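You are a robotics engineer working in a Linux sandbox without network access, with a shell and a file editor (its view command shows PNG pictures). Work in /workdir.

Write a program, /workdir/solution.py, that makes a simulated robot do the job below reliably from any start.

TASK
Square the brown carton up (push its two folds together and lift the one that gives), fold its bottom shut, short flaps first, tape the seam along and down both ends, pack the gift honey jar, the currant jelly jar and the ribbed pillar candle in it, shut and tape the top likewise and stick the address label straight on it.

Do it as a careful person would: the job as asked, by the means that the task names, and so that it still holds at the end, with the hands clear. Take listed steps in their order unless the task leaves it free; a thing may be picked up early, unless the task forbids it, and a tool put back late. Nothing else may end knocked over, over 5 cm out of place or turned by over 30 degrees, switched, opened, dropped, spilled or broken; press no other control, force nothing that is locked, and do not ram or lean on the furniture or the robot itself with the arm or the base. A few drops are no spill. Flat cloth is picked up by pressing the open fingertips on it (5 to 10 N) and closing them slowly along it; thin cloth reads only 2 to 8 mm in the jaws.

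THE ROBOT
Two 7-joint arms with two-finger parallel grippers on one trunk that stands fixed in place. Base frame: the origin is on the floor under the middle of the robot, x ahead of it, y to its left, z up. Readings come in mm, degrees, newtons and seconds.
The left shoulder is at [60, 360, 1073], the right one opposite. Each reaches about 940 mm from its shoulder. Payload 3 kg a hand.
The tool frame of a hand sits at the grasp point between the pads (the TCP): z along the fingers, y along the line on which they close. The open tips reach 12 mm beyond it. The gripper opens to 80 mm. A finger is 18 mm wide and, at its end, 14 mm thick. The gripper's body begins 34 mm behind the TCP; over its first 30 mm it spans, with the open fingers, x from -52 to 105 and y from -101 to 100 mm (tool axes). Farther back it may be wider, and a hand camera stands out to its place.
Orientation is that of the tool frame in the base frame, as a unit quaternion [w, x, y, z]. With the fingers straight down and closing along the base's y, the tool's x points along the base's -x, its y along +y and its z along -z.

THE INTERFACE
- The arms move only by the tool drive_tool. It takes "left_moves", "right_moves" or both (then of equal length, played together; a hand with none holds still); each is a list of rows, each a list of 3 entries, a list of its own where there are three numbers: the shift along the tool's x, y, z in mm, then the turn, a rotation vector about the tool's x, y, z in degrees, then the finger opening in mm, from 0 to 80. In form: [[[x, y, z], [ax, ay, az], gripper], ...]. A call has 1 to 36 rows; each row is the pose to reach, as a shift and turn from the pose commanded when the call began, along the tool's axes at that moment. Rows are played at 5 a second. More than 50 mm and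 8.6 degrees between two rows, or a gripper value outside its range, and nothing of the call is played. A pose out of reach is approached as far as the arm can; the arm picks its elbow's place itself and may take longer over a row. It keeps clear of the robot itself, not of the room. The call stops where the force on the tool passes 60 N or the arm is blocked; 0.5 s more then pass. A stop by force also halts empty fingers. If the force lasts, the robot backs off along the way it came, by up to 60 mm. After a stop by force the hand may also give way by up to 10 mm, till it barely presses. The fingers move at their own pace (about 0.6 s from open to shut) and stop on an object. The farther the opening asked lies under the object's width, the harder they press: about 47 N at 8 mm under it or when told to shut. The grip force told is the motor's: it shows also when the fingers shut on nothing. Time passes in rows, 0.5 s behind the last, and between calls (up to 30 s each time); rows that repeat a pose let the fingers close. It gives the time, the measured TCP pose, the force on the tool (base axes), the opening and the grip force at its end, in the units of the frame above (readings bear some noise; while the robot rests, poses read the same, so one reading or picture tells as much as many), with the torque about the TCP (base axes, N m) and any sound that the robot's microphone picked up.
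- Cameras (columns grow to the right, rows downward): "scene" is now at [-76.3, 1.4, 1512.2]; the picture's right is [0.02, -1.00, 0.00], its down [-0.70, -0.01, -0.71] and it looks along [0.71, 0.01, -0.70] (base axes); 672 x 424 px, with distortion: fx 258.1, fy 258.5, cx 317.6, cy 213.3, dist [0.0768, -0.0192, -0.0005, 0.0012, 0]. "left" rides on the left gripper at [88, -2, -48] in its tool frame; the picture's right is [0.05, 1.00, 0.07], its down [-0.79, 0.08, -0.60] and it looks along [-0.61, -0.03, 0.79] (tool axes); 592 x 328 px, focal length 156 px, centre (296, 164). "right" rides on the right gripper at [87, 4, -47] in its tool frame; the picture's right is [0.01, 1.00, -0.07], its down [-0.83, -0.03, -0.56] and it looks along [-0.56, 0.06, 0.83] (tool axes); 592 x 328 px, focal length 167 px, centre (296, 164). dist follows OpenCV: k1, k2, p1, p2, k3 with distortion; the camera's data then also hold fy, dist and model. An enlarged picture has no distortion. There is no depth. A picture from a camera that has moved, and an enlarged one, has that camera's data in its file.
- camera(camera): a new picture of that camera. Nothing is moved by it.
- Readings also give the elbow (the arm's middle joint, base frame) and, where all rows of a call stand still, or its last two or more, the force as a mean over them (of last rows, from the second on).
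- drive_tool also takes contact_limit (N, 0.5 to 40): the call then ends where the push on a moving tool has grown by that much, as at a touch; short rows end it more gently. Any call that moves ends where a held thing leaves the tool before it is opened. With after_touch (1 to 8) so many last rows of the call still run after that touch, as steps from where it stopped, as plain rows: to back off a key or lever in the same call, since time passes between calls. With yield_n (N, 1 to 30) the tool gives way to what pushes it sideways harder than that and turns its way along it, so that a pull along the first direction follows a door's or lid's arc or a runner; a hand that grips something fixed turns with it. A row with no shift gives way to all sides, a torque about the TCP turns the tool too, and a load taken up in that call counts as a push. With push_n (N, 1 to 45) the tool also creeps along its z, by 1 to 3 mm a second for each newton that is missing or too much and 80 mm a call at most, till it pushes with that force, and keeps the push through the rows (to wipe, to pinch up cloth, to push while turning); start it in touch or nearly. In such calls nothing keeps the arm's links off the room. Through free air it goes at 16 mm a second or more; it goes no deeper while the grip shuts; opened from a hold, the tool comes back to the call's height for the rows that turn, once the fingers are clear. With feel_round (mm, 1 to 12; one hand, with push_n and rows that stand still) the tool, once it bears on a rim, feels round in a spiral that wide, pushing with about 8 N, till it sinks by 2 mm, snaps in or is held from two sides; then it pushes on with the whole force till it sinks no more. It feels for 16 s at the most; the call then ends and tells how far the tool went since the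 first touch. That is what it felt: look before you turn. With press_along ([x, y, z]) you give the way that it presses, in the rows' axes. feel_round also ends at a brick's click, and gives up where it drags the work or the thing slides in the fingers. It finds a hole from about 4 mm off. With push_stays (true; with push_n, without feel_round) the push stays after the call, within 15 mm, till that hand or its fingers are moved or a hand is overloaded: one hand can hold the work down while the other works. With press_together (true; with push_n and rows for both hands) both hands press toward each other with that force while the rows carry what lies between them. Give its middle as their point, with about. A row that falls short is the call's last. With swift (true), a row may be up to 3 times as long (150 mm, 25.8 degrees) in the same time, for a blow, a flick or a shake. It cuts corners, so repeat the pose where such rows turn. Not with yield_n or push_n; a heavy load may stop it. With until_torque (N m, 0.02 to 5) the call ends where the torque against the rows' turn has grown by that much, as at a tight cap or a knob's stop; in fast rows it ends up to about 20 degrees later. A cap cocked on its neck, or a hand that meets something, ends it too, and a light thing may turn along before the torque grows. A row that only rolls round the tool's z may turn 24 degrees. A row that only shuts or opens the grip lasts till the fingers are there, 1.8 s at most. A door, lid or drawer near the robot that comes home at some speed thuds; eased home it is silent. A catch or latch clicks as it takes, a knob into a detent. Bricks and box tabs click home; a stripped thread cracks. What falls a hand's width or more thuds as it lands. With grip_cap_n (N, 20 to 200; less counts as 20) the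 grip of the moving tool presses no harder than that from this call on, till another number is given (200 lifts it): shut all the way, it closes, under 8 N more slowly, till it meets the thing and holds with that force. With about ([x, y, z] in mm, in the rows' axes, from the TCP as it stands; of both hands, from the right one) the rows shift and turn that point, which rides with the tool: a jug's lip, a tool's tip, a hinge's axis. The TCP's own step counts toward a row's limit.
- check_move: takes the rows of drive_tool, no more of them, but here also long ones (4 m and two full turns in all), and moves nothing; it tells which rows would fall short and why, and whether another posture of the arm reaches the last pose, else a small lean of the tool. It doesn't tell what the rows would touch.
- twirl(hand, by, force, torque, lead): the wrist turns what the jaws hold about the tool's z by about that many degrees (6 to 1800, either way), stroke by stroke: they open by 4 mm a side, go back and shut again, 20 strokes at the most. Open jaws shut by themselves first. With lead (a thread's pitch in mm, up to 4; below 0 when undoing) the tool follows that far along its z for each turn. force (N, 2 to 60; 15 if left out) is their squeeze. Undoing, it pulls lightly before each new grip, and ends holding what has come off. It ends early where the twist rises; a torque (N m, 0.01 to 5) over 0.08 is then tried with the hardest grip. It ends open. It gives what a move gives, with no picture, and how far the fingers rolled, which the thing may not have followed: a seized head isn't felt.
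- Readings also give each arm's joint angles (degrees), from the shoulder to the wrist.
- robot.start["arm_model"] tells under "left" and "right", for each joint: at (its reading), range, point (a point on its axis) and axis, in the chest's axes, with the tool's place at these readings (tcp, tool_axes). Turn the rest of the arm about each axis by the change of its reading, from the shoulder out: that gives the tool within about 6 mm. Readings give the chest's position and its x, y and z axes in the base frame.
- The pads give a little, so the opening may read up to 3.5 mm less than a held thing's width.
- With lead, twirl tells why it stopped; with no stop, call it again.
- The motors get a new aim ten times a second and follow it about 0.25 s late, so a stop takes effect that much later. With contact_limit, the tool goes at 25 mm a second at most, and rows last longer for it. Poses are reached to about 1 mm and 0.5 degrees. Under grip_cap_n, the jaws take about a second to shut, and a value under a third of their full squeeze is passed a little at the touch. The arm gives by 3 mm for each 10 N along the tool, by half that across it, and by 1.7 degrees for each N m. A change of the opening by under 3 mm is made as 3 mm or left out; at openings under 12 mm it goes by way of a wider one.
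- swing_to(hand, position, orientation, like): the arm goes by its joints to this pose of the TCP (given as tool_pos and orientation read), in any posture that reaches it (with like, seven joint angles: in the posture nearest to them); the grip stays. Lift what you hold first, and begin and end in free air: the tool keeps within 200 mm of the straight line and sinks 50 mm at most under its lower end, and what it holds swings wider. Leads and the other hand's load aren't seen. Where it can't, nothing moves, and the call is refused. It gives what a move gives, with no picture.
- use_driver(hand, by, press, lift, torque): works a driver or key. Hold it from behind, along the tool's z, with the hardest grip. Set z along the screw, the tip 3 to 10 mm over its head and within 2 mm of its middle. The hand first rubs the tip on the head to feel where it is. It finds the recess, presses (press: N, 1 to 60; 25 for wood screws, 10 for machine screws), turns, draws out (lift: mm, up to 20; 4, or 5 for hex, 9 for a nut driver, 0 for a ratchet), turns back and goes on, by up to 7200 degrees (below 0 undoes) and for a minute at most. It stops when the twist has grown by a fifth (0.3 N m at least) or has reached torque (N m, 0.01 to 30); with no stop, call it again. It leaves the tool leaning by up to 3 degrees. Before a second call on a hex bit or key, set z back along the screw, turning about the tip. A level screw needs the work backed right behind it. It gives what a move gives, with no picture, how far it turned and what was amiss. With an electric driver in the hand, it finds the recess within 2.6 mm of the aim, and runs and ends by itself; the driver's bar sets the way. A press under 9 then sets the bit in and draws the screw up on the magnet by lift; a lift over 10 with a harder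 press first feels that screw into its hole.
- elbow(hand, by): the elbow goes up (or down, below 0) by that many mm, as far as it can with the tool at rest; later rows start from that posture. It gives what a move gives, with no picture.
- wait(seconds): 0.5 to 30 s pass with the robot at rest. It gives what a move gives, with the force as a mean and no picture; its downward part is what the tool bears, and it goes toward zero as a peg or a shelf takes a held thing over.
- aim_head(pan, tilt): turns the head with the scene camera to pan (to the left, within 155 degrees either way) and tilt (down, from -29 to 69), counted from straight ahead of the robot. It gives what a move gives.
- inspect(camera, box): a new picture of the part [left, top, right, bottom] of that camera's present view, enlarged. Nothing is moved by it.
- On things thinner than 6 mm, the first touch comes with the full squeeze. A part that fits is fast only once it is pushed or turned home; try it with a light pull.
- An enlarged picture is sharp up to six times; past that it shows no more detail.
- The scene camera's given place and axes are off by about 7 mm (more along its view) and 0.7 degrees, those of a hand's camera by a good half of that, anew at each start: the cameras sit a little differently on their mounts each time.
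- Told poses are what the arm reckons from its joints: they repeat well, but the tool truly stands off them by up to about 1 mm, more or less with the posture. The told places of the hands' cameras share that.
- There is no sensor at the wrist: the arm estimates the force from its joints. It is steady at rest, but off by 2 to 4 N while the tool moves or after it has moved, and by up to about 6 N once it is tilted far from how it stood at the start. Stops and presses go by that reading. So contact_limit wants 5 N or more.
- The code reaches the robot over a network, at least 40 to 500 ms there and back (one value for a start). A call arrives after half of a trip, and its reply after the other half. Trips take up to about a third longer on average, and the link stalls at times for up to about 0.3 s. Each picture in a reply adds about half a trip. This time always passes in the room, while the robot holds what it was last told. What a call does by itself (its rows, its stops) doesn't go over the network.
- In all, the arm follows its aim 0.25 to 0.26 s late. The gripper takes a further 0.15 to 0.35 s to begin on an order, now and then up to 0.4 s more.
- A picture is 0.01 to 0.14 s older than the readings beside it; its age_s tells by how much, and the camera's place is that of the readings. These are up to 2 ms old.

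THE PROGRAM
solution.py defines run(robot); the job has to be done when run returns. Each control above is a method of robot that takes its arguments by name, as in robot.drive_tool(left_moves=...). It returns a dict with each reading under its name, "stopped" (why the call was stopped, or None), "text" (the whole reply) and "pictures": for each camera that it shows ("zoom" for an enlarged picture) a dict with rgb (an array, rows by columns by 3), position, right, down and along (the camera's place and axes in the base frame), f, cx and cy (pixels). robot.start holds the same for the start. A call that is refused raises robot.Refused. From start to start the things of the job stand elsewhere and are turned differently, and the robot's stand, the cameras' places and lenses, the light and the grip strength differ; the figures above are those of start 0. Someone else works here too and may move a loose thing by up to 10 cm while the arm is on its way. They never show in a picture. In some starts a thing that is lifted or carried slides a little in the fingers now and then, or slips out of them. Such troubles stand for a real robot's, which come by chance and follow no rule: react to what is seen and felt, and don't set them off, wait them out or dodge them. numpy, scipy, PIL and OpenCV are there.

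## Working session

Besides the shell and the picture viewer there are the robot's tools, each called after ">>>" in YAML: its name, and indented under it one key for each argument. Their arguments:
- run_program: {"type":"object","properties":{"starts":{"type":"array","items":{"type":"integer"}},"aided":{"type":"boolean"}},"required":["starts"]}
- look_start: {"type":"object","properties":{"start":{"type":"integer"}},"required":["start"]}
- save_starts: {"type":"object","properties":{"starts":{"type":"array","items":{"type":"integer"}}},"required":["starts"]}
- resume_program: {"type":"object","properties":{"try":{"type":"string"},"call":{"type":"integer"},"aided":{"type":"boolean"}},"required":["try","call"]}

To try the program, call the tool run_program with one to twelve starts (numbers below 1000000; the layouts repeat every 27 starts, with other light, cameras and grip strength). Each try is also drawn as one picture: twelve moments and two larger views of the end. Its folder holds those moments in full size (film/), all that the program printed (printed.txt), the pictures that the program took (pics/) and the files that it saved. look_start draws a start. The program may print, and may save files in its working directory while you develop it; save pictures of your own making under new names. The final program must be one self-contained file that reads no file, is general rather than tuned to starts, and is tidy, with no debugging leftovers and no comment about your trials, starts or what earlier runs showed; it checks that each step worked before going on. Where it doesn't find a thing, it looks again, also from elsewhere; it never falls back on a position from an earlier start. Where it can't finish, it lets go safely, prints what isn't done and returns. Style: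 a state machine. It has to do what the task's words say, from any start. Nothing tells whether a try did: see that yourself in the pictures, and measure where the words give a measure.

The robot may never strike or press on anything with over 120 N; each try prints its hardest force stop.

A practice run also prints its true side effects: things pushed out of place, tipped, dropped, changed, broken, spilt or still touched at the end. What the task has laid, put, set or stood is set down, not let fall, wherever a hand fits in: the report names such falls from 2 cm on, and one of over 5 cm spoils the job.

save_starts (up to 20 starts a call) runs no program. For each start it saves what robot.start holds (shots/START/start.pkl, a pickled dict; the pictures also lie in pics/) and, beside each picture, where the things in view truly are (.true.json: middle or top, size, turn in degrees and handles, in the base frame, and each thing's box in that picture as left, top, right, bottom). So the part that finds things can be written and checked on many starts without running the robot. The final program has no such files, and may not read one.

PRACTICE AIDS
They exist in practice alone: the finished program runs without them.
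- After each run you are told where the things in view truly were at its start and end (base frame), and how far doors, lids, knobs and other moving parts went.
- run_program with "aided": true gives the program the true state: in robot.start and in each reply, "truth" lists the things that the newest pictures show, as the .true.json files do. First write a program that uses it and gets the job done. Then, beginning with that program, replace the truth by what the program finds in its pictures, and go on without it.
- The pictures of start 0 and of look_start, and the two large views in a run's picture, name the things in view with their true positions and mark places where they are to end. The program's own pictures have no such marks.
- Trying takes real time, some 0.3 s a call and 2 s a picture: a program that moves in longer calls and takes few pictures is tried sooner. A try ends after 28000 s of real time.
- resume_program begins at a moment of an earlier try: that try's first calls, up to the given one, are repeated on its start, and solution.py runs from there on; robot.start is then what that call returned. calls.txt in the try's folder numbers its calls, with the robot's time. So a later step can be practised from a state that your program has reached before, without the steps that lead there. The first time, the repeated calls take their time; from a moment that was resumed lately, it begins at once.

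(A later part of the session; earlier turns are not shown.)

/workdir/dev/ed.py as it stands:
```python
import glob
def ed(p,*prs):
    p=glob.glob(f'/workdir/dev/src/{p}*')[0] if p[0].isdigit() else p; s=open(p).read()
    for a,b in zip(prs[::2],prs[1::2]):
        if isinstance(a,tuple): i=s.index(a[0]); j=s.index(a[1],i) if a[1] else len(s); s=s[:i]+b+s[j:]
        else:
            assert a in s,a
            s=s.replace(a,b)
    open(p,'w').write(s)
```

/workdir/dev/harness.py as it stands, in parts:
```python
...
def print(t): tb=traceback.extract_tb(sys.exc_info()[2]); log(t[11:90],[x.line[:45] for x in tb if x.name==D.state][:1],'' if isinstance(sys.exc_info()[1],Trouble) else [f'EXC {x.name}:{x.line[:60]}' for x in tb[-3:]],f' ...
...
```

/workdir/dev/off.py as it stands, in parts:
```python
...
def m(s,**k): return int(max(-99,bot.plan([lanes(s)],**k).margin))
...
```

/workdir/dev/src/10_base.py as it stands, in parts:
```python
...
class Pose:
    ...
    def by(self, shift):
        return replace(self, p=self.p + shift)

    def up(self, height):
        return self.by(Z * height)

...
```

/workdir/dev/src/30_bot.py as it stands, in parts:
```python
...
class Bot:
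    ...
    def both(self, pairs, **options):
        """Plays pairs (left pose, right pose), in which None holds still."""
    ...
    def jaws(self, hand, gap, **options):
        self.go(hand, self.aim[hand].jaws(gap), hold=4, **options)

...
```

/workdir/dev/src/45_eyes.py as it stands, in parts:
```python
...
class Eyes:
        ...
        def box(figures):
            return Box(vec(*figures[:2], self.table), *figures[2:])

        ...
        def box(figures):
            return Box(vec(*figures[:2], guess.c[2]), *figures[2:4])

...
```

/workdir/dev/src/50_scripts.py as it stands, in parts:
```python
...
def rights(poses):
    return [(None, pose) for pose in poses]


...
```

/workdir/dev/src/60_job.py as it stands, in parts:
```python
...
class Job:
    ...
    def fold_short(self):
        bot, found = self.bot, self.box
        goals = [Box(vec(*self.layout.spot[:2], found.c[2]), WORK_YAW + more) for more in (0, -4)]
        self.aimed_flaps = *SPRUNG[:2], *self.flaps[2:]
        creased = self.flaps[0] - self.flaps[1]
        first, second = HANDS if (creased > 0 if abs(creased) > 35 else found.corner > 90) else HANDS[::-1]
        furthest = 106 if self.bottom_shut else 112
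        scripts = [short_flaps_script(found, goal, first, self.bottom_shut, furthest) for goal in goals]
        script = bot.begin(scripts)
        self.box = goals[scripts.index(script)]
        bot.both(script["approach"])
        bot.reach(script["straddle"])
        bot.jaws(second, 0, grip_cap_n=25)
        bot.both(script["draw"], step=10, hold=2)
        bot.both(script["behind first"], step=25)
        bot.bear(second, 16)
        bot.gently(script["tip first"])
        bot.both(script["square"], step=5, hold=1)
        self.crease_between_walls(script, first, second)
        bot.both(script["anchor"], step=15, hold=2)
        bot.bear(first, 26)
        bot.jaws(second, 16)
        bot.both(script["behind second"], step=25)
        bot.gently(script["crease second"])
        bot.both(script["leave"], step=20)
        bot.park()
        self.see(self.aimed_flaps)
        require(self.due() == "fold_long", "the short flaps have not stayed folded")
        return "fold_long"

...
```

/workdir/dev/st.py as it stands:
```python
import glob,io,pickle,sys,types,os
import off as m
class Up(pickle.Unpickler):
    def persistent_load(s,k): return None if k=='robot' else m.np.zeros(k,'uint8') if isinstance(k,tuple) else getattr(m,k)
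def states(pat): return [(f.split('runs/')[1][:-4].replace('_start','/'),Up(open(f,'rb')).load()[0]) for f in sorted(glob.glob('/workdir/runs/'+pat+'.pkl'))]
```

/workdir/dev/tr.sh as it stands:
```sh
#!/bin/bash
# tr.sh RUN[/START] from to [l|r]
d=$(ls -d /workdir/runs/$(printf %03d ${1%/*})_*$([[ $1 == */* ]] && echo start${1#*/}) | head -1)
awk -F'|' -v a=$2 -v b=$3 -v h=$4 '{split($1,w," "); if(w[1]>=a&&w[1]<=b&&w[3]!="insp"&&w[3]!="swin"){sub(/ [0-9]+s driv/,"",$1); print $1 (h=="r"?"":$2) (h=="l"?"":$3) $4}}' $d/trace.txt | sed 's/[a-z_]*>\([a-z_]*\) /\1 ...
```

View /workdir/runs/108_start165/film/09_622s.png

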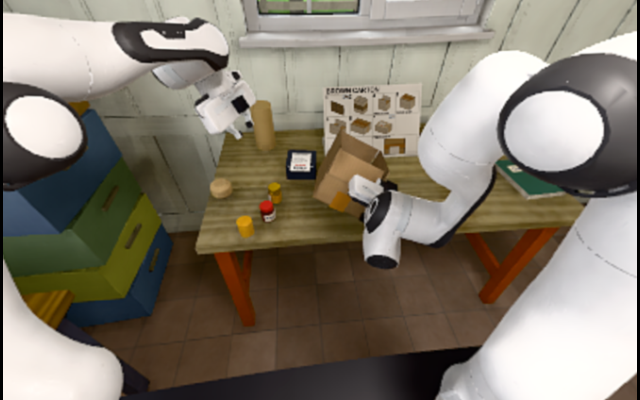

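```bash
cd /workdir/dev; for d in ../runs/10[48]_* ../runs/094_*; do grep -A1 'turn_over set down' $d/trace.txt | head -2 | cut -d'|' -f3 | sed 's/r\* [0-9]*,[-0-9]*,//' | tr '\n' ' '; echo ${d##*start}; done; python - <<'E'
from st import *
for t,j in states('108_*/st_*_turn_over')[:12]: print(t,round(j.eyes.table,1),j.box.c,round(j.box.c[2]-j.eyes.table,1))
print(m.ON_FLAPS,m.ON_BOTTOM,m.LID)
E
```

```text
 883 F-3,1,12 T-0.3,-0.1,-0.2 g2.6/23   883 F-3,2,0 T-0.2,0.1,-0.2 g23.7/0  108
 883 F1,-1,6 T0.1,-0.3,0.4 g2.9/24   883 F2,-1,0 T0.1,-0.2,0.4 g23.9/0  109
 887 F-2,-2,4 T-0.1,-0.7,0.3 g2.9/26   887 F-1,-2,-1 T0,-0.4,0.4 g23.8/0  113
 886 F-2,-1,9 T0.5,-0.5,0.4 g2.9/24   886 F-2,-2,2 T0.7,-0.1,0.4 g23.9/0  114
 889 F-1,0,6 T0.2,-0.5,0.2 g2.8/21   889 F-1,0,0 T0.1,-0.2,0.1 g23.8/0  115
 871 F0,-4,10 T-0.4,-0.2,0.3 g2.9/26   871 F2,-4,0 T-0.4,0,0.3 g23.9/0  117
 878 F0,3,8 T-0.1,-0.6,-0.4 g2.7/28   879 F0,3,-4 T-0.2,-0.5,-0.4 g23.7/0  121
 877 F3,-1,6 T0,0,0.4 g3.0/29   877 F4,0,2 T0.1,0.4,0.2 g23.7/0  125
126
 872 F1,-2,15 T0.2,0.5,0.2 g2.4/26   872 F1,-3,6 T0.3,0.6,0.3 g23.6/0  127
137
 880 F-1,-1,7 T-0.2,-0.2,0.6 g2.9/27   880 F-1,0,-2 T-0.2,-0.1,0.5 g23.8/0  139
 879 F1,2,10 T-0.1,-0.3,-0.1 g2.7/23   879 F2,2,3 T0.1,-0.1,-0.3 g23.8/0  126
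 891 F2,0,12 T0,0,-0.1 g2.6/26   891 F5,1,-1 T0.1,0.1,-0.1 g23.4/0  137
 904 F-1,-3,-1 T-0.2,0.1,0.8 g3.0/28   r 528,-239,904 F-2,-2,0 T-0.2,0.2,0.7 g3.0/28  165
 888 F-1,2,5 T0.5,-0.1,-0.1 g2.9/22   888 F0,2,-2 T0.4,-0.1,-0.2 g23.9/0  170
 870 F-4,-2,4 T-0.2,-0.5,0.6 g2.9/31   868 F-4,-2,0 T-0.1,0.1,0.6 g23.8/0  171
 880 F-2,-1,11 T-0.1,-0.4,0.1 g2.5/24   880 F-1,0,0 T0,0,0 g23.5/0  172
 870 F-3,-1,7 T-0.3,-0.3,0.3 g2.9/27   871 F-1,0,-2 T-0.2,0,0.1 g23.8/0  173
174
 872 F-2,-6,13 T-0.1,-0.1,0.9 g2.7/26   872 F1,-5,1 T0,0.2,0.8 g23.8/0  176
 876 F-1,2,8 T0.3,-0.2,0 g2.9/24   876 F0,2,1 T0.3,0.1,0 g23.9/0  177
178
180
 890 F-2,4,12 T0.2,-0.2,-0.2 g2.7/27   890 F-2,2,1 T0.3,0.1,-0.2 g23.9/0  83
84
 879 F5,6,9 T0,-0.5,-0.1 g3.0/24   879 F6,6,3 T0.1,0,-0.1 g24.0/0  85
 888 F0,-1,5 T-0.2,-0.1,0.3 g3.0/24   888 F1,-2,1 T-0.1,0.2,0.3 g23.9/0  89
 878 F-4,2,8 T-0.3,-0.1,0.2 g3.0/24   878 F-3,3,3 T-0.3,0.2,0 g24.0/0  91
 869 F0,2,4 T0,-0.1,0 g2.6/26   869 F3,1,0 T0.3,0.5,-0.1 g23.7/0  92
 886 F-4,2,6 T0,-0.2,-0.1 g2.9/22   886 F-3,2,0 T0.1,0.2,-0.1 g23.8/0  93
 873 F0,-2,11 T-0.2,0,0.3 g2.4/30   873 F3,-2,-1 T-0.2,0.1,0.3 g24.5/0  95
 878 F-1,-5,10 T-0.1,-0.5,0.6 g3.0/26   878 F0,-3,-4 T-0.1,-0.4,0.4 g23.7/0  96
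 886 F-1,1,2 T-0.2,-0.4,-0.1 g2.8/30   885 F0,0,0 T0.1,-0.2,0 g23.6/0  97
 877 F0,-1,5 T-0.1,-0.2,0.6 g2.9/27   877 F1,-1,-2 T0,0.1,0.6 g23.8/0  98
 878 F-1,-1,10 T-0.2,0.5,0.2 g2.8/22   878 F0,-1,4 T-0.1,0.7,0.2 g23.9/0  99
108/126/st_0245_turn_over 739.2 [ 678. -145.  868.] 128.5
108/126/st_0295_turn_over 739.2 [ 690. -145.  868.] 128.5
108/126/st_0344_turn_over 739.2 [ 713. -155.  868.] 128.5
108/137/st_0328_turn_over 749.5 [ 679. -149.  878.] 128.5
108/165/st_0299_turn_over 738.5 [ 664. -140.  867.] 128.5
108/165/st_0328_turn_over 738.5 [ 681. -153.  867.] 128.5
108/165/st_0357_turn_over 738.5 [ 695. -161.  867.] 128.5
108/170/st_0334_turn_over 749.1 [ 679. -141.  878.] 128.5
108/171/st_0254_turn_over 730.6 [ 697. -146.  859.] 128.5
108/172/st_0267_turn_over 739.2 [ 695. -144.  868.] 128.5
108/173/st_0284_turn_over 730.1 [ 676. -138.  859.] 128.5
108/176/st_0268_turn_over 731.4 [ 678. -183.  860.] 128.5
128.5 50.5 51.5
```

```bash
cd /workdir/dev; cat > e1.py <<'E'
from ed import ed
ed('50','''            "set down": rights([end.up(25), end]),
            "leave": rights([end.by(-goal.u * 36)''','''            "lower": rights([end.up(25)]),
            "set down": rights([end]),
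            "leave": rights([end.by(-goal.u * 36)''')
ed('60','''        bot.both(script["set down"], step=8, hold=2)
        self.held = None
        bot.jaws("right", 24)''','''        bot.both(script["lower"], step=8, hold=2)
        bot.both(script["set down"], step=3, hold=2, contact_limit=18)
        self.held = None
        bot.jaws("right", 24)''')
E
python e1.py; sed -n '/=find_tube/,$p' ../runs/108_start174/log.txt | cut -c1-130 | head -16; ./tr.sh 108/174 118 143 | cut -c1-165 | sed 's/ T[-0-9.,]*//g; s/crease_between_walls/cbw/'
```

```text
=find_tube@93
   lyin 656,-112,-26,88 fit 0.27 FAIL
   upri 641,-151,-26,88 [nan,nan,nan,nan] tilt 90 e 9,-6,0,-7 [1,-0,-0,-0] fit 0.55
=spread@95
   upri 637,-156,-17,88 [nan,nan,nan,nan] tilt 90 e 13,-6,-0,-7 [-1,0,0,-74] fit 0.58
=fold_short@114
fold_short: the right hand finds nothing firm to press on ['self.crease_between_walls(script, first, seco']  @142
=find_carton@150
   upri 658,-143,-27,88 [nan,nan,nan,nan] tilt 90 e 0,-0,0,-0 [0,71,-2,-70] fit 0.56
=fold_short@152
fold_short: the right hand finds nothing firm to press on ['self.crease_between_walls(script, first, seco']  @176
=find_carton@184
   upri 657,-152,-26,88 [nan,nan,nan,nan] tilt 90 e 0,-0,-1,0 [-1,74,-2,-70] fit 0.54
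=fold_short@186
fold_short: the right hand finds nothing firm to press on ['self.crease_between_walls(script, first, seco']  @210
== end @218 t=413
118 reach straddle l* 537,-140,991 F2,-2,2 g43.5/0 r 785,-246,1065 F0,1,1 g0/15 
119 jaws l* 538,-140,991 F2,-2,3 g3.4/22 r 785,-246,1065 F1,1,1 g0/16 
120 fold_short draw l* 531,-147,991 F1,-1,2 g3.4/22 r 785,-246,1065 F1,1,1 g0/16 
121 fold_short behind first l 531,-146,991 F1,-1,2 g3.4/21 r* 773,-238,994 F-1,1,1 g0/16 
122 bear l* 532,-146,990 F-1,0,11 g3.4/22 r 772,-238,995 F0,2,0 g0/16 
123 bear l* 532,-147,990 F-2,0,14 g3.4/22 r 772,-238,995 F-1,2,0 g0/16 
124 gently tip first l 532,-147,990 F-1,-1,14 g3.4/22 r* 759,-231,981 F1,1,11 g79.6/0 
125 fold_short square l* 545,-116,989 F-4,-3,4 g3.4/22 r 759,-231,979 F2,3,6 g79.6/0 
126 cbw l* 548,-110,989 F-3,-3,3 g3.4/22 r 759,-231,978 F2,3,6 g79.6/0 
127 _short>bear l* 548,-110,989 F-4,-2,10 g3.4/22 r 759,-230,978 F2,3,5 g79.6/0 
128 _short>bear l* 548,-110,989 F-4,-2,15 g3.4/22 r 759,-230,978 F3,3,5 g79.6/0 
129 cbw l 550,-107,989 F0,-2,2 g3.4/22 r* 748,-222,948 F0,-3,4 g79.4/0OUCH
130 _short>bear l 550,-107,989 F0,-1,2 g3.4/22 r* 747,-222,947 F-1,-3,9 g79.6/0 
131 _short>bear l 550,-107,989 F1,0,1 g3.4/22 r* 747,-222,946 F0,-3,11 g79.6/0 
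132 cbw l* 554,-100,989 F-1,-3,1 g3.4/23 r 747,-221,943 F-1,0,5 g79.8/0 
133 _short>bear l* 555,-100,989 F-3,-2,10 g3.4/22 r 747,-221,943 F0,0,4 g79.8/0 
134 _short>bear l* 555,-100,989 F-2,-2,14 g3.4/22 r 747,-221,943 F0,1,4 g79.8/0 
135 cbw l 555,-100,989 F0,-2,1 g3.4/22 r* 746,-222,942 F1,1,3 g79.8/0OUCH
136 _short>bear l 555,-100,989 F0,-2,2 g3.4/22 r* 746,-221,938 F-1,2,4 g80/0 
137 _short>bear l 555,-100,989 F0,-1,2 g3.4/22 r* 745,-221,935 F0,0,6 g80/0 
138 _short>bear l 555,-100,989 F0,-1,2 g3.4/22 r* 746,-221,932 F2,1,5 g80/0 
139 _short>bear l 555,-100,989 F0,-2,2 g3.4/22 r* 746,-222,928 F1,0,6 g79.8/0 
140 _short>bear l 555,-100,989 F0,-1,2 g3.4/22 r* 746,-222,925 F0,-1,6 g79.8/0 
141 _short>bear l 555,-100,989 F0,-2,2 g3.4/23 r* 746,-222,923 F0,0,5 g79.8/0 
142 _short>bear l 555,-100,989 F0,-2,2 g3.4/21 r* 747,-223,919 F0,0,6 g79.4/0 
143 260s wait goes_well l 555,-100,989 F0,-2,2 g3.4/22 r 747,-223,919 F0,0,6 g79.4/0 
```

```bash
cd /workdir/dev && wc -l src/*.py && python lint.py 20
```

```text
   117 src/10_base.py
    97 src/20_arm.py
   239 src/30_bot.py
    68 src/35_things.py
   296 src/40_vision.py
   280 src/45_eyes.py
   338 src/50_scripts.py
   182 src/55_tape.py
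    51 src/57_label.py
   115 src/58_room.py
   784 src/60_job.py
  2567 total
[]
```

```bash
cd /workdir/dev && sed -n 1,330p src/60_job.py
```

```text
# ---------------------------------------------------------------- the job

SIDES = ((1, 1), (-1, 1), (1, -1), (-1, -1))
FLAT_HEIGHT = 13.2
TRIES, VISITS = 3, 16

# The places in the carton, in the order of filling: along, across, where the hand's camera points, and for which goods.
BERTHS = (47, -8, 180, (HONEY, JELLY)), (0, 42, -90, (CANDLE,)), (-48, -8, 0, (HONEY, JELLY))

# Where to go on after trouble in a state; other states are simply tried again.
AGAIN = {"clear_way": "find_good", "pack": "find_good", "stand_good": "find_good", "draw_good": "find_good",
         "nudge": "survey", "square": "find_fold", "stand_up": "find_tube", "fetch_carton": "find_carton",
         "spread": "find_carton", "fold_short": "find_carton", "fold_long": "find_carton", "hold_shut": "find_carton",
         "return_gun": "find_gun", "fetch_gun": "find_gun", "tape": "find_gun", "check_tape": "find_carton",
         "turn_over": "find_side_up",
         "take_label": "make_room", "stick_label": "check_label", "check_label": "make_room"}


class Job:
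    """The state machine. Each state does one step, checks it and names the next state."""

    def __init__(self, robot):
        self.bot = Bot(robot)
        self.eyes = Eyes(self.bot)
        self.troubles, self.visits = Counter(), Counter()
        self.undone = ["squaring the carton", "taping its bottom", "packing", "taping its top", "labelling"]
        self.goods, self.offset = {}, np.zeros(3)
        self.held = self.handled = self.gun_home = None
        self.holds_flaps = False
        self.flaps = self.aimed_flaps = UPRIGHT

    def run(self):
        state = "prepare"
        while state != "end":
            state = self.step(state)
        print("Not done: " + ", ".join(self.undone) if self.undone else "The parcel is ready.")

    def step(self, state):
        self.visits[state] += 1
        try:
            require(self.visits[state] <= VISITS, "the work does not get on")
            return getattr(self, state)()
        except Exception as trouble:
            print(f"Trouble in {state}: {trouble}")
        stage = state, len(self.undone), len(self.unpacked)
        self.troubles[stage] += 1
        again = self.troubles[stage] < TRIES
        backed_off = self.back_off(["right"] if again and self.holds_flaps else HANDS)
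        return AGAIN.get(state, state) if again and backed_off else "end"

    def done(self, part):
        self.undone = [other for other in self.undone if other != part]

    @property
    def bottom_shut(self):
        return "taping its bottom" not in self.undone

    @property
    def unpacked(self):
        if "packing" not in self.undone:
            return []
        return [good for good in GOODS if not (self.bottom_shut and self.box.holds(self.goods[good]))]

    # ------------------------------------------------------------ helpers of several states

    def back_off(self, hands):
        """Puts back what is held, and takes hands away from the work. Tells whether that went well."""
        bot = self.bot

        def let_go(hand):
            bot.settle(hand)
            require(not self.held or self.held[0] != hand, "the held thing has not been set down")
            if bot.aim[hand].gap < 3:
                bot.jaws(hand, min(80, bot.gap(hand) + 16))

        def rise(hand):
            bot.shift(hand, Z * np.clip(bot.floor + 230 - bot.aim[hand].p[2], 0, 130), step=15)

        def goes_well(action, *arguments):
            try:
                action(*arguments)
                return True
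            except Trouble as trouble:
                print(f"Trouble in backing off: {trouble}")
                return False

        for _ in range(TRIES):
            outcomes = [goes_well(partial(bot.call, "wait", seconds=1)), not self.held or goes_well(self.put_back)]
            upper_first = sorted(hands, key=lambda hand: -bot.aim[hand].p[2])
            outcomes += [goes_well(let_go, hand) for hand in upper_first]
            outcomes += [goes_well(action, hand) for hand in upper_first for action in (rise, bot.park)]
            if all(outcomes):
                return True
        return False

    def holding(self, hand, *parts):
        """Notes that a hand holds a thing, which it will carry through these parts of a script."""
        self.held = hand, [pair[HANDS.index(hand)] for part in parts for pair in part]

    def put_back(self):
        """Takes the held thing back along its way, from the nearest pose of that on, as far as it goes."""
        bot, (hand, way) = self.bot, self.held
        here = bot.aim[hand]
        if bot.gap(hand) > 2:
            nearest = min(range(len(way)), key=lambda i: here.steps_to(way[i], 5, 2))
            with suppress(Trouble):
                bot.go(hand, here.up(max(0, way[nearest].p[2] - here.p[2])), *way[nearest::-1], step=20, hold=2)
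            bot.call("wait", seconds=1)
        if bot.gap(hand) > 2:
            self.set_down(hand, bot.aim[hand].p[2] - self.eyes.table)
        self.held, self.let_go_at = None, bot.aim[hand].p

    def set_down(self, hand, depth):
        require(self.bot.touch(hand, -Z * depth), "nothing is felt under the thing to set down")
        self.held, self.let_go_at = None, self.bot.aim[hand].p
        self.bot.jaws(hand, min(80, self.bot.gap(hand) + 18))

    def has_moved(self, was, now, leeway):
        """Whether a hand's camera finds a thing off its place. The same offset twice is one between the cameras."""
        before, self.offset = self.offset, now - was
        return norm(self.offset) > leeway and (norm(self.offset - before) > 5 or norm(self.offset) > 2 * leeway)

    def see(self, *likely):
        """Finds the upright carton anew, and gives the angles of its upper flaps."""
        self.box, self.flaps = self.eyes.seek("right", self.eyes.upright_carton, self.box, likely or [self.flaps])
        return self.flaps

    def due(self):
        """The state that the open carton's flaps call for."""
        near, far, left, right = self.flaps
        if min(near, far) > 40:
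            return "fold_long"
        if norm(self.box.c - self.on_spot().c) > 75 or not -14 < self.box.yaw - self.on_spot().yaw < 22:
            return "fetch_carton"
        if right > -45 or (self.bottom_shut and left > -40):
            return "spread"
        return "pack" if self.bottom_shut and self.unpacked else "fold_short"

    def find_goods(self):
        """Looks where the goods stand now; one that stays hidden is taken to be where it was last seen."""
        middle = vec(BENCH[0], self.box.c[1] + 450 if self.bottom_shut else self.label.c[1] + 90, self.eyes.table)
        for good in self.unpacked:
            with suppress(Trouble):
                self.goods[good] = self.eyes.seek("left", self.eyes.good, good, middle, (230, 340))
            require(good in self.goods, f"the {good.name} is not to be seen")

    def others(self, good):
        return [place for other, place in self.goods.items() if other is not good]

    def neighbours(self, good):
        return np.vstack([self.layout.fixtures, goods_posts(self.others(good))])

    def has_room(self, good, script):
        """Whether a hand that handles a good keeps off its neighbours, and off the flaps of the open carton."""
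        balls = hand_balls(script)
        if self.bottom_shut and good in self.unpacked and clearance(balls, self.carton_balls()) < 6:
            return False
        return room(balls, self.neighbours(good)).min() > 4

    def carton_balls(self):
        return card_balls(slabs(self.box, self.flaps, SHUT))

    def grips(self, hand, good, yaws):
        """The poses in which a hand can take a good without touching its neighbours."""
        place = self.goods[good]
        poses = [Pose(place + Z * good.grip, outreach(hand, place) @ axes(-Z, x=heading(yaw)), 66) for yaw in yaws]
        return [(yaw, pose.jaws(0)) for yaw, pose in zip(yaws, poses)
                if self.has_room(good, {"reach": only(hand, [pose.up(60), pose.up(30), pose])})]

    def carry(self, good, goal, scripts):
        """Takes a good to its goal by one of the scripts, unless it has been moved meanwhile."""
        bot, was = self.bot, self.goods[good]
        self.handled, self.let_go_at = good, was
        script = bot.begin(scripts)
        hand, = lanes(script)
        bot.both(script["approach"], hold=1)
        with suppress(Trouble):
            self.goods[good] = self.eyes.good_near(good, was, 125, self.others(good), hand)
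        if self.has_moved(was, self.goods[good], 14):
            return bot.park()
        bot.reach(script["reach"])
        bot.jaws(hand, 0, grip_cap_n=28)
        require(abs(bot.gap(hand) - 2 * good.radius) < 7, f"the {good.name} is not in the jaws")
        self.holding(hand, script["lift"], script["carry"])
        bot.both(script["lift"], step=10, hold=1)
        bot.both(script["carry"], step=25)
        bot.both(script["lower"], step=20, hold=2)
        require(bot.gap(hand) > good.radius, f"the {good.name} has left the jaws")
        self.set_down(hand, 45)
        self.part_with(hand, good, goal, script["leave"])
        self.handled = None
        bot.shift(hand, Z * 130)
        bot.park()

    def part_with(self, hand, good, place, leave):
        """Takes the open hand off a good, and strips the good off on the ground if it comes up with a finger."""
        down = self.bot.aim[hand]
        for deeper in (3, 7, 12, 16):
            self.bot.go(hand, down.up(-deeper), step=5, contact_limit=12)
            self.bot.both(leave, step=12, hold=2)
            with suppress(Trouble):
                self.eyes.good_near(good, place, 18, (), hand)
                self.goods[good] = place
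                return
        raise Trouble(f"the {good.name} does not stand where it was set down")

    def carton_room(self):
        """Balls for the room that the carton now takes from the table."""
        return self.carton_balls() + vec(0, 0, -40, 25) if self.bottom_shut else card_balls(lying_slabs(self.flat))

    def free_places(self, good, balls):
        """Places of bare table within easy reach, where a good is clear of these balls."""
        edge = self.layout.edge
        view = self.eyes.look(vec(edge.c[0] + 150, 230, self.eyes.table), (180, 330))
        places = [p for p in self.eyes.bare_places(view, edge, vec(edge.c[0], -80, 0), self.goods.values())
                  if stretch("left", p) < 740 and all(norm(p - other) > 85 for other in self.others(good))]
        places = [p for p, spare in zip(places, room(balls, goods_posts(places))) if spare > 22]
        require(places, f"there is no room for the {good.name}")
        return places

    def move_aside(self, good):
        places = self.free_places(good, self.carton_room() if self.bottom_shut else self.needed)
        goal = min(places, key=lambda p: max(740, stretch("right", p)) + 0.05 * norm(p - self.goods[good]))
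        self.carry(good, goal, [carry_script("left", grip, goal + Z * good.grip, 0, 190 if self.bottom_shut else 100)
                                for _, grip in self.grips("left", good, (180, 150, 210, 120, 90, 240, 0))])

    # ------------------------------------------------------------ states: getting ready

    def prepare(self):
        """Shows the fingers to the cameras, to learn how these sit."""
        bot, eyes, sightings = self.bot, self.eyes, []
        for pair in bot.begin([showing_script(20 * (self.visits["prepare"] - 1))])["show"]:
            bot.both([pair], hold=2)
            sightings += eyes.sight_fingers("scene", "left") + eyes.sight_fingers("scene", "right")
        require(eyes.calibrate("scene", sightings) >= 8, "the head camera does not make out the fingers")
        for hand in HANDS:
            eyes.calibrate(hand, eyes.sight_fingers(hand, hand))
        bot.park()
        return "feel_table"

    def feel_table(self):
        bot, eyes = self.bot, self.eyes
        over = Pose(eyes.seek("right", eyes.flat_carton).at(80, 0, 70), axes(-Z, y=heading(70)), 80)
        bot.both(bot.begin([{"down": rights([over.up(110), over])}])["down"], hold=2)
        require(bot.touch("right", -Z * 100), "the table is not felt")
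        bot.bear("right", 12)
        eyes.table = bot.pose("right").p[2] - FINGER_END - FLAT_HEIGHT
        bot.floor = eyes.table + 60
        bot.shift("right", Z * 120)
        bot.park()
        return "survey"

    def survey(self):
        """Finds all things, and what has to be moved before the carton can be opened."""
        eyes = self.eyes
        self.flat = eyes.seek("right", lambda: eyes.lying_carton(eyes.flat_carton()))
        self.label = eyes.seek("left", eyes.label)
        edge, gun, ball = eyes.seek("right", eyes.table_edge, self.flat), eyes.seek("right", eyes.gun), None
        with suppress(Trouble):
            ball = eyes.string_ball(vec(BENCH[0], self.label.c[1] + 150, eyes.table))
        self.layout = Layout(edge, self.label, gun, ball)
        self.find_goods()
        self.opening = next((opening for opening in islice(self.layout.openings(self.flat), 25)
                             if self.bot.can_follow([opening.nudge or square_script(self.flat, opening.lying)])), None)
        require(self.opening, "there is no room to open the carton")
        self.needed = np.vstack([self.opening.balls, self.layout.work_balls])
        self.in_way = [good for good, place in self.goods.items() if room(self.needed, goods_posts([place]))[0] < 12]
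        return "clear_way" if self.in_way else "nudge" if self.opening.nudge else "square"

    def clear_way(self):
        self.move_aside(min(self.in_way, key=lambda good: stretch("left", self.goods[good])))
        return "survey"

    def find_good(self):
        """Looks whether the good that was last handled still stands."""
        eyes, good, going_on = self.eyes, self.handled, "pack" if self.bottom_shut else "survey"
        if not good:
            return going_on
        self.goods[good] = last = vec(*self.let_go_at[:2], eyes.table)
        hand = min(HANDS, key=lambda hand: norm(LOOKOUTS[hand][:2] - last[:2]))
        if good not in self.unpacked:
            with suppress(Trouble):
                self.goods[good] = eyes.seek(hand, eyes.good_near, good, last + Z * 2 * CARD, 45, self.others(good))
                self.handled = None
                return going_on
        middle, top = eyes.seek(hand, eyes.dropped_good, good, last, self.others(good))
        self.goods[good], self.fallen = vec(*middle[:2], eyes.table), Box(middle, azimuth(top))
        if good in self.unpacked and not top[2]:
            return "stand_good" if self.bot.can_follow(self.ways_to_stand(good, self.fallen)) else "draw_good"
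        self.handled = None
        return going_on

    def ways_to_stand(self, good, fallen, yaws=(0, 60, -60, 120, -120)):
        scripts = [righting_script(hand, good, fallen, lean, yaw) for yaw, lean, hand in product(yaws, (52, 32), HANDS)]
        return [script for script in scripts if self.has_room(good, script)]

    def draw_good(self):
        """Draws a fallen good to where a hand has room to stand it up."""
        def way_is_clear(place):
            way = np.c_[np.linspace(fallen.c, place, 12), np.full(12, good.top / 2)]
            return (room(way, posts) >= np.minimum(5, room(way[:1], posts))).all()

        bot, good, fallen, posts = self.bot, self.handled, self.fallen, self.neighbours(self.handled)
        places = sorted(self.free_places(good, self.carton_room()) + Z * good.body, key=lambda p: norm(p - fallen.c))
        goals = (Box(place, fallen.yaw + spin) for place in filter(way_is_clear, places[::3])
                 for spin in (0, 50, -50, 100, -100) if norm(place - fallen.c) > 40)
        goal = next((goal for goal in islice(goals, 250) if bot.can_follow(self.ways_to_stand(good, goal, [0]))), None)
        require(goal, f"there is no room to stand the {good.name} up")
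        script = bot.begin([cradle_script(hand, good, fallen, goal, side) for hand in HANDS for side in (1, -1)])
        hand, = lanes(script)
        bot.both(script["approach"], hold=2)
        require(bot.touch(hand, -Z * 60), f"the {good.name} is not felt")
        self.let_go_at, end = goal.c, script["draw"][-1][HANDS.index(hand)]
        bot.go(hand, end.up(bot.aim[hand].p[2] - end.p[2]), step=6, angle=4, hold=3, push_n=9)
        bot.jaws(hand, 70)
        bot.both(script["leave"], step=15)
        bot.park()
        return "find_good"

    def stand_good(self):
        bot, good = self.bot, self.handled
        script = bot.begin(self.ways_to_stand(good, self.fallen))
        hand, = lanes(script)
        bot.both(script["approach"], step=25)
        bot.reach(script["reach"])
        bot.jaws(hand, 0, grip_cap_n=35)
        require(abs(bot.gap(hand) - 2 * good.body) < 7, f"the {good.name} is not in the jaws")
        self.holding(hand, script["carry"])
```

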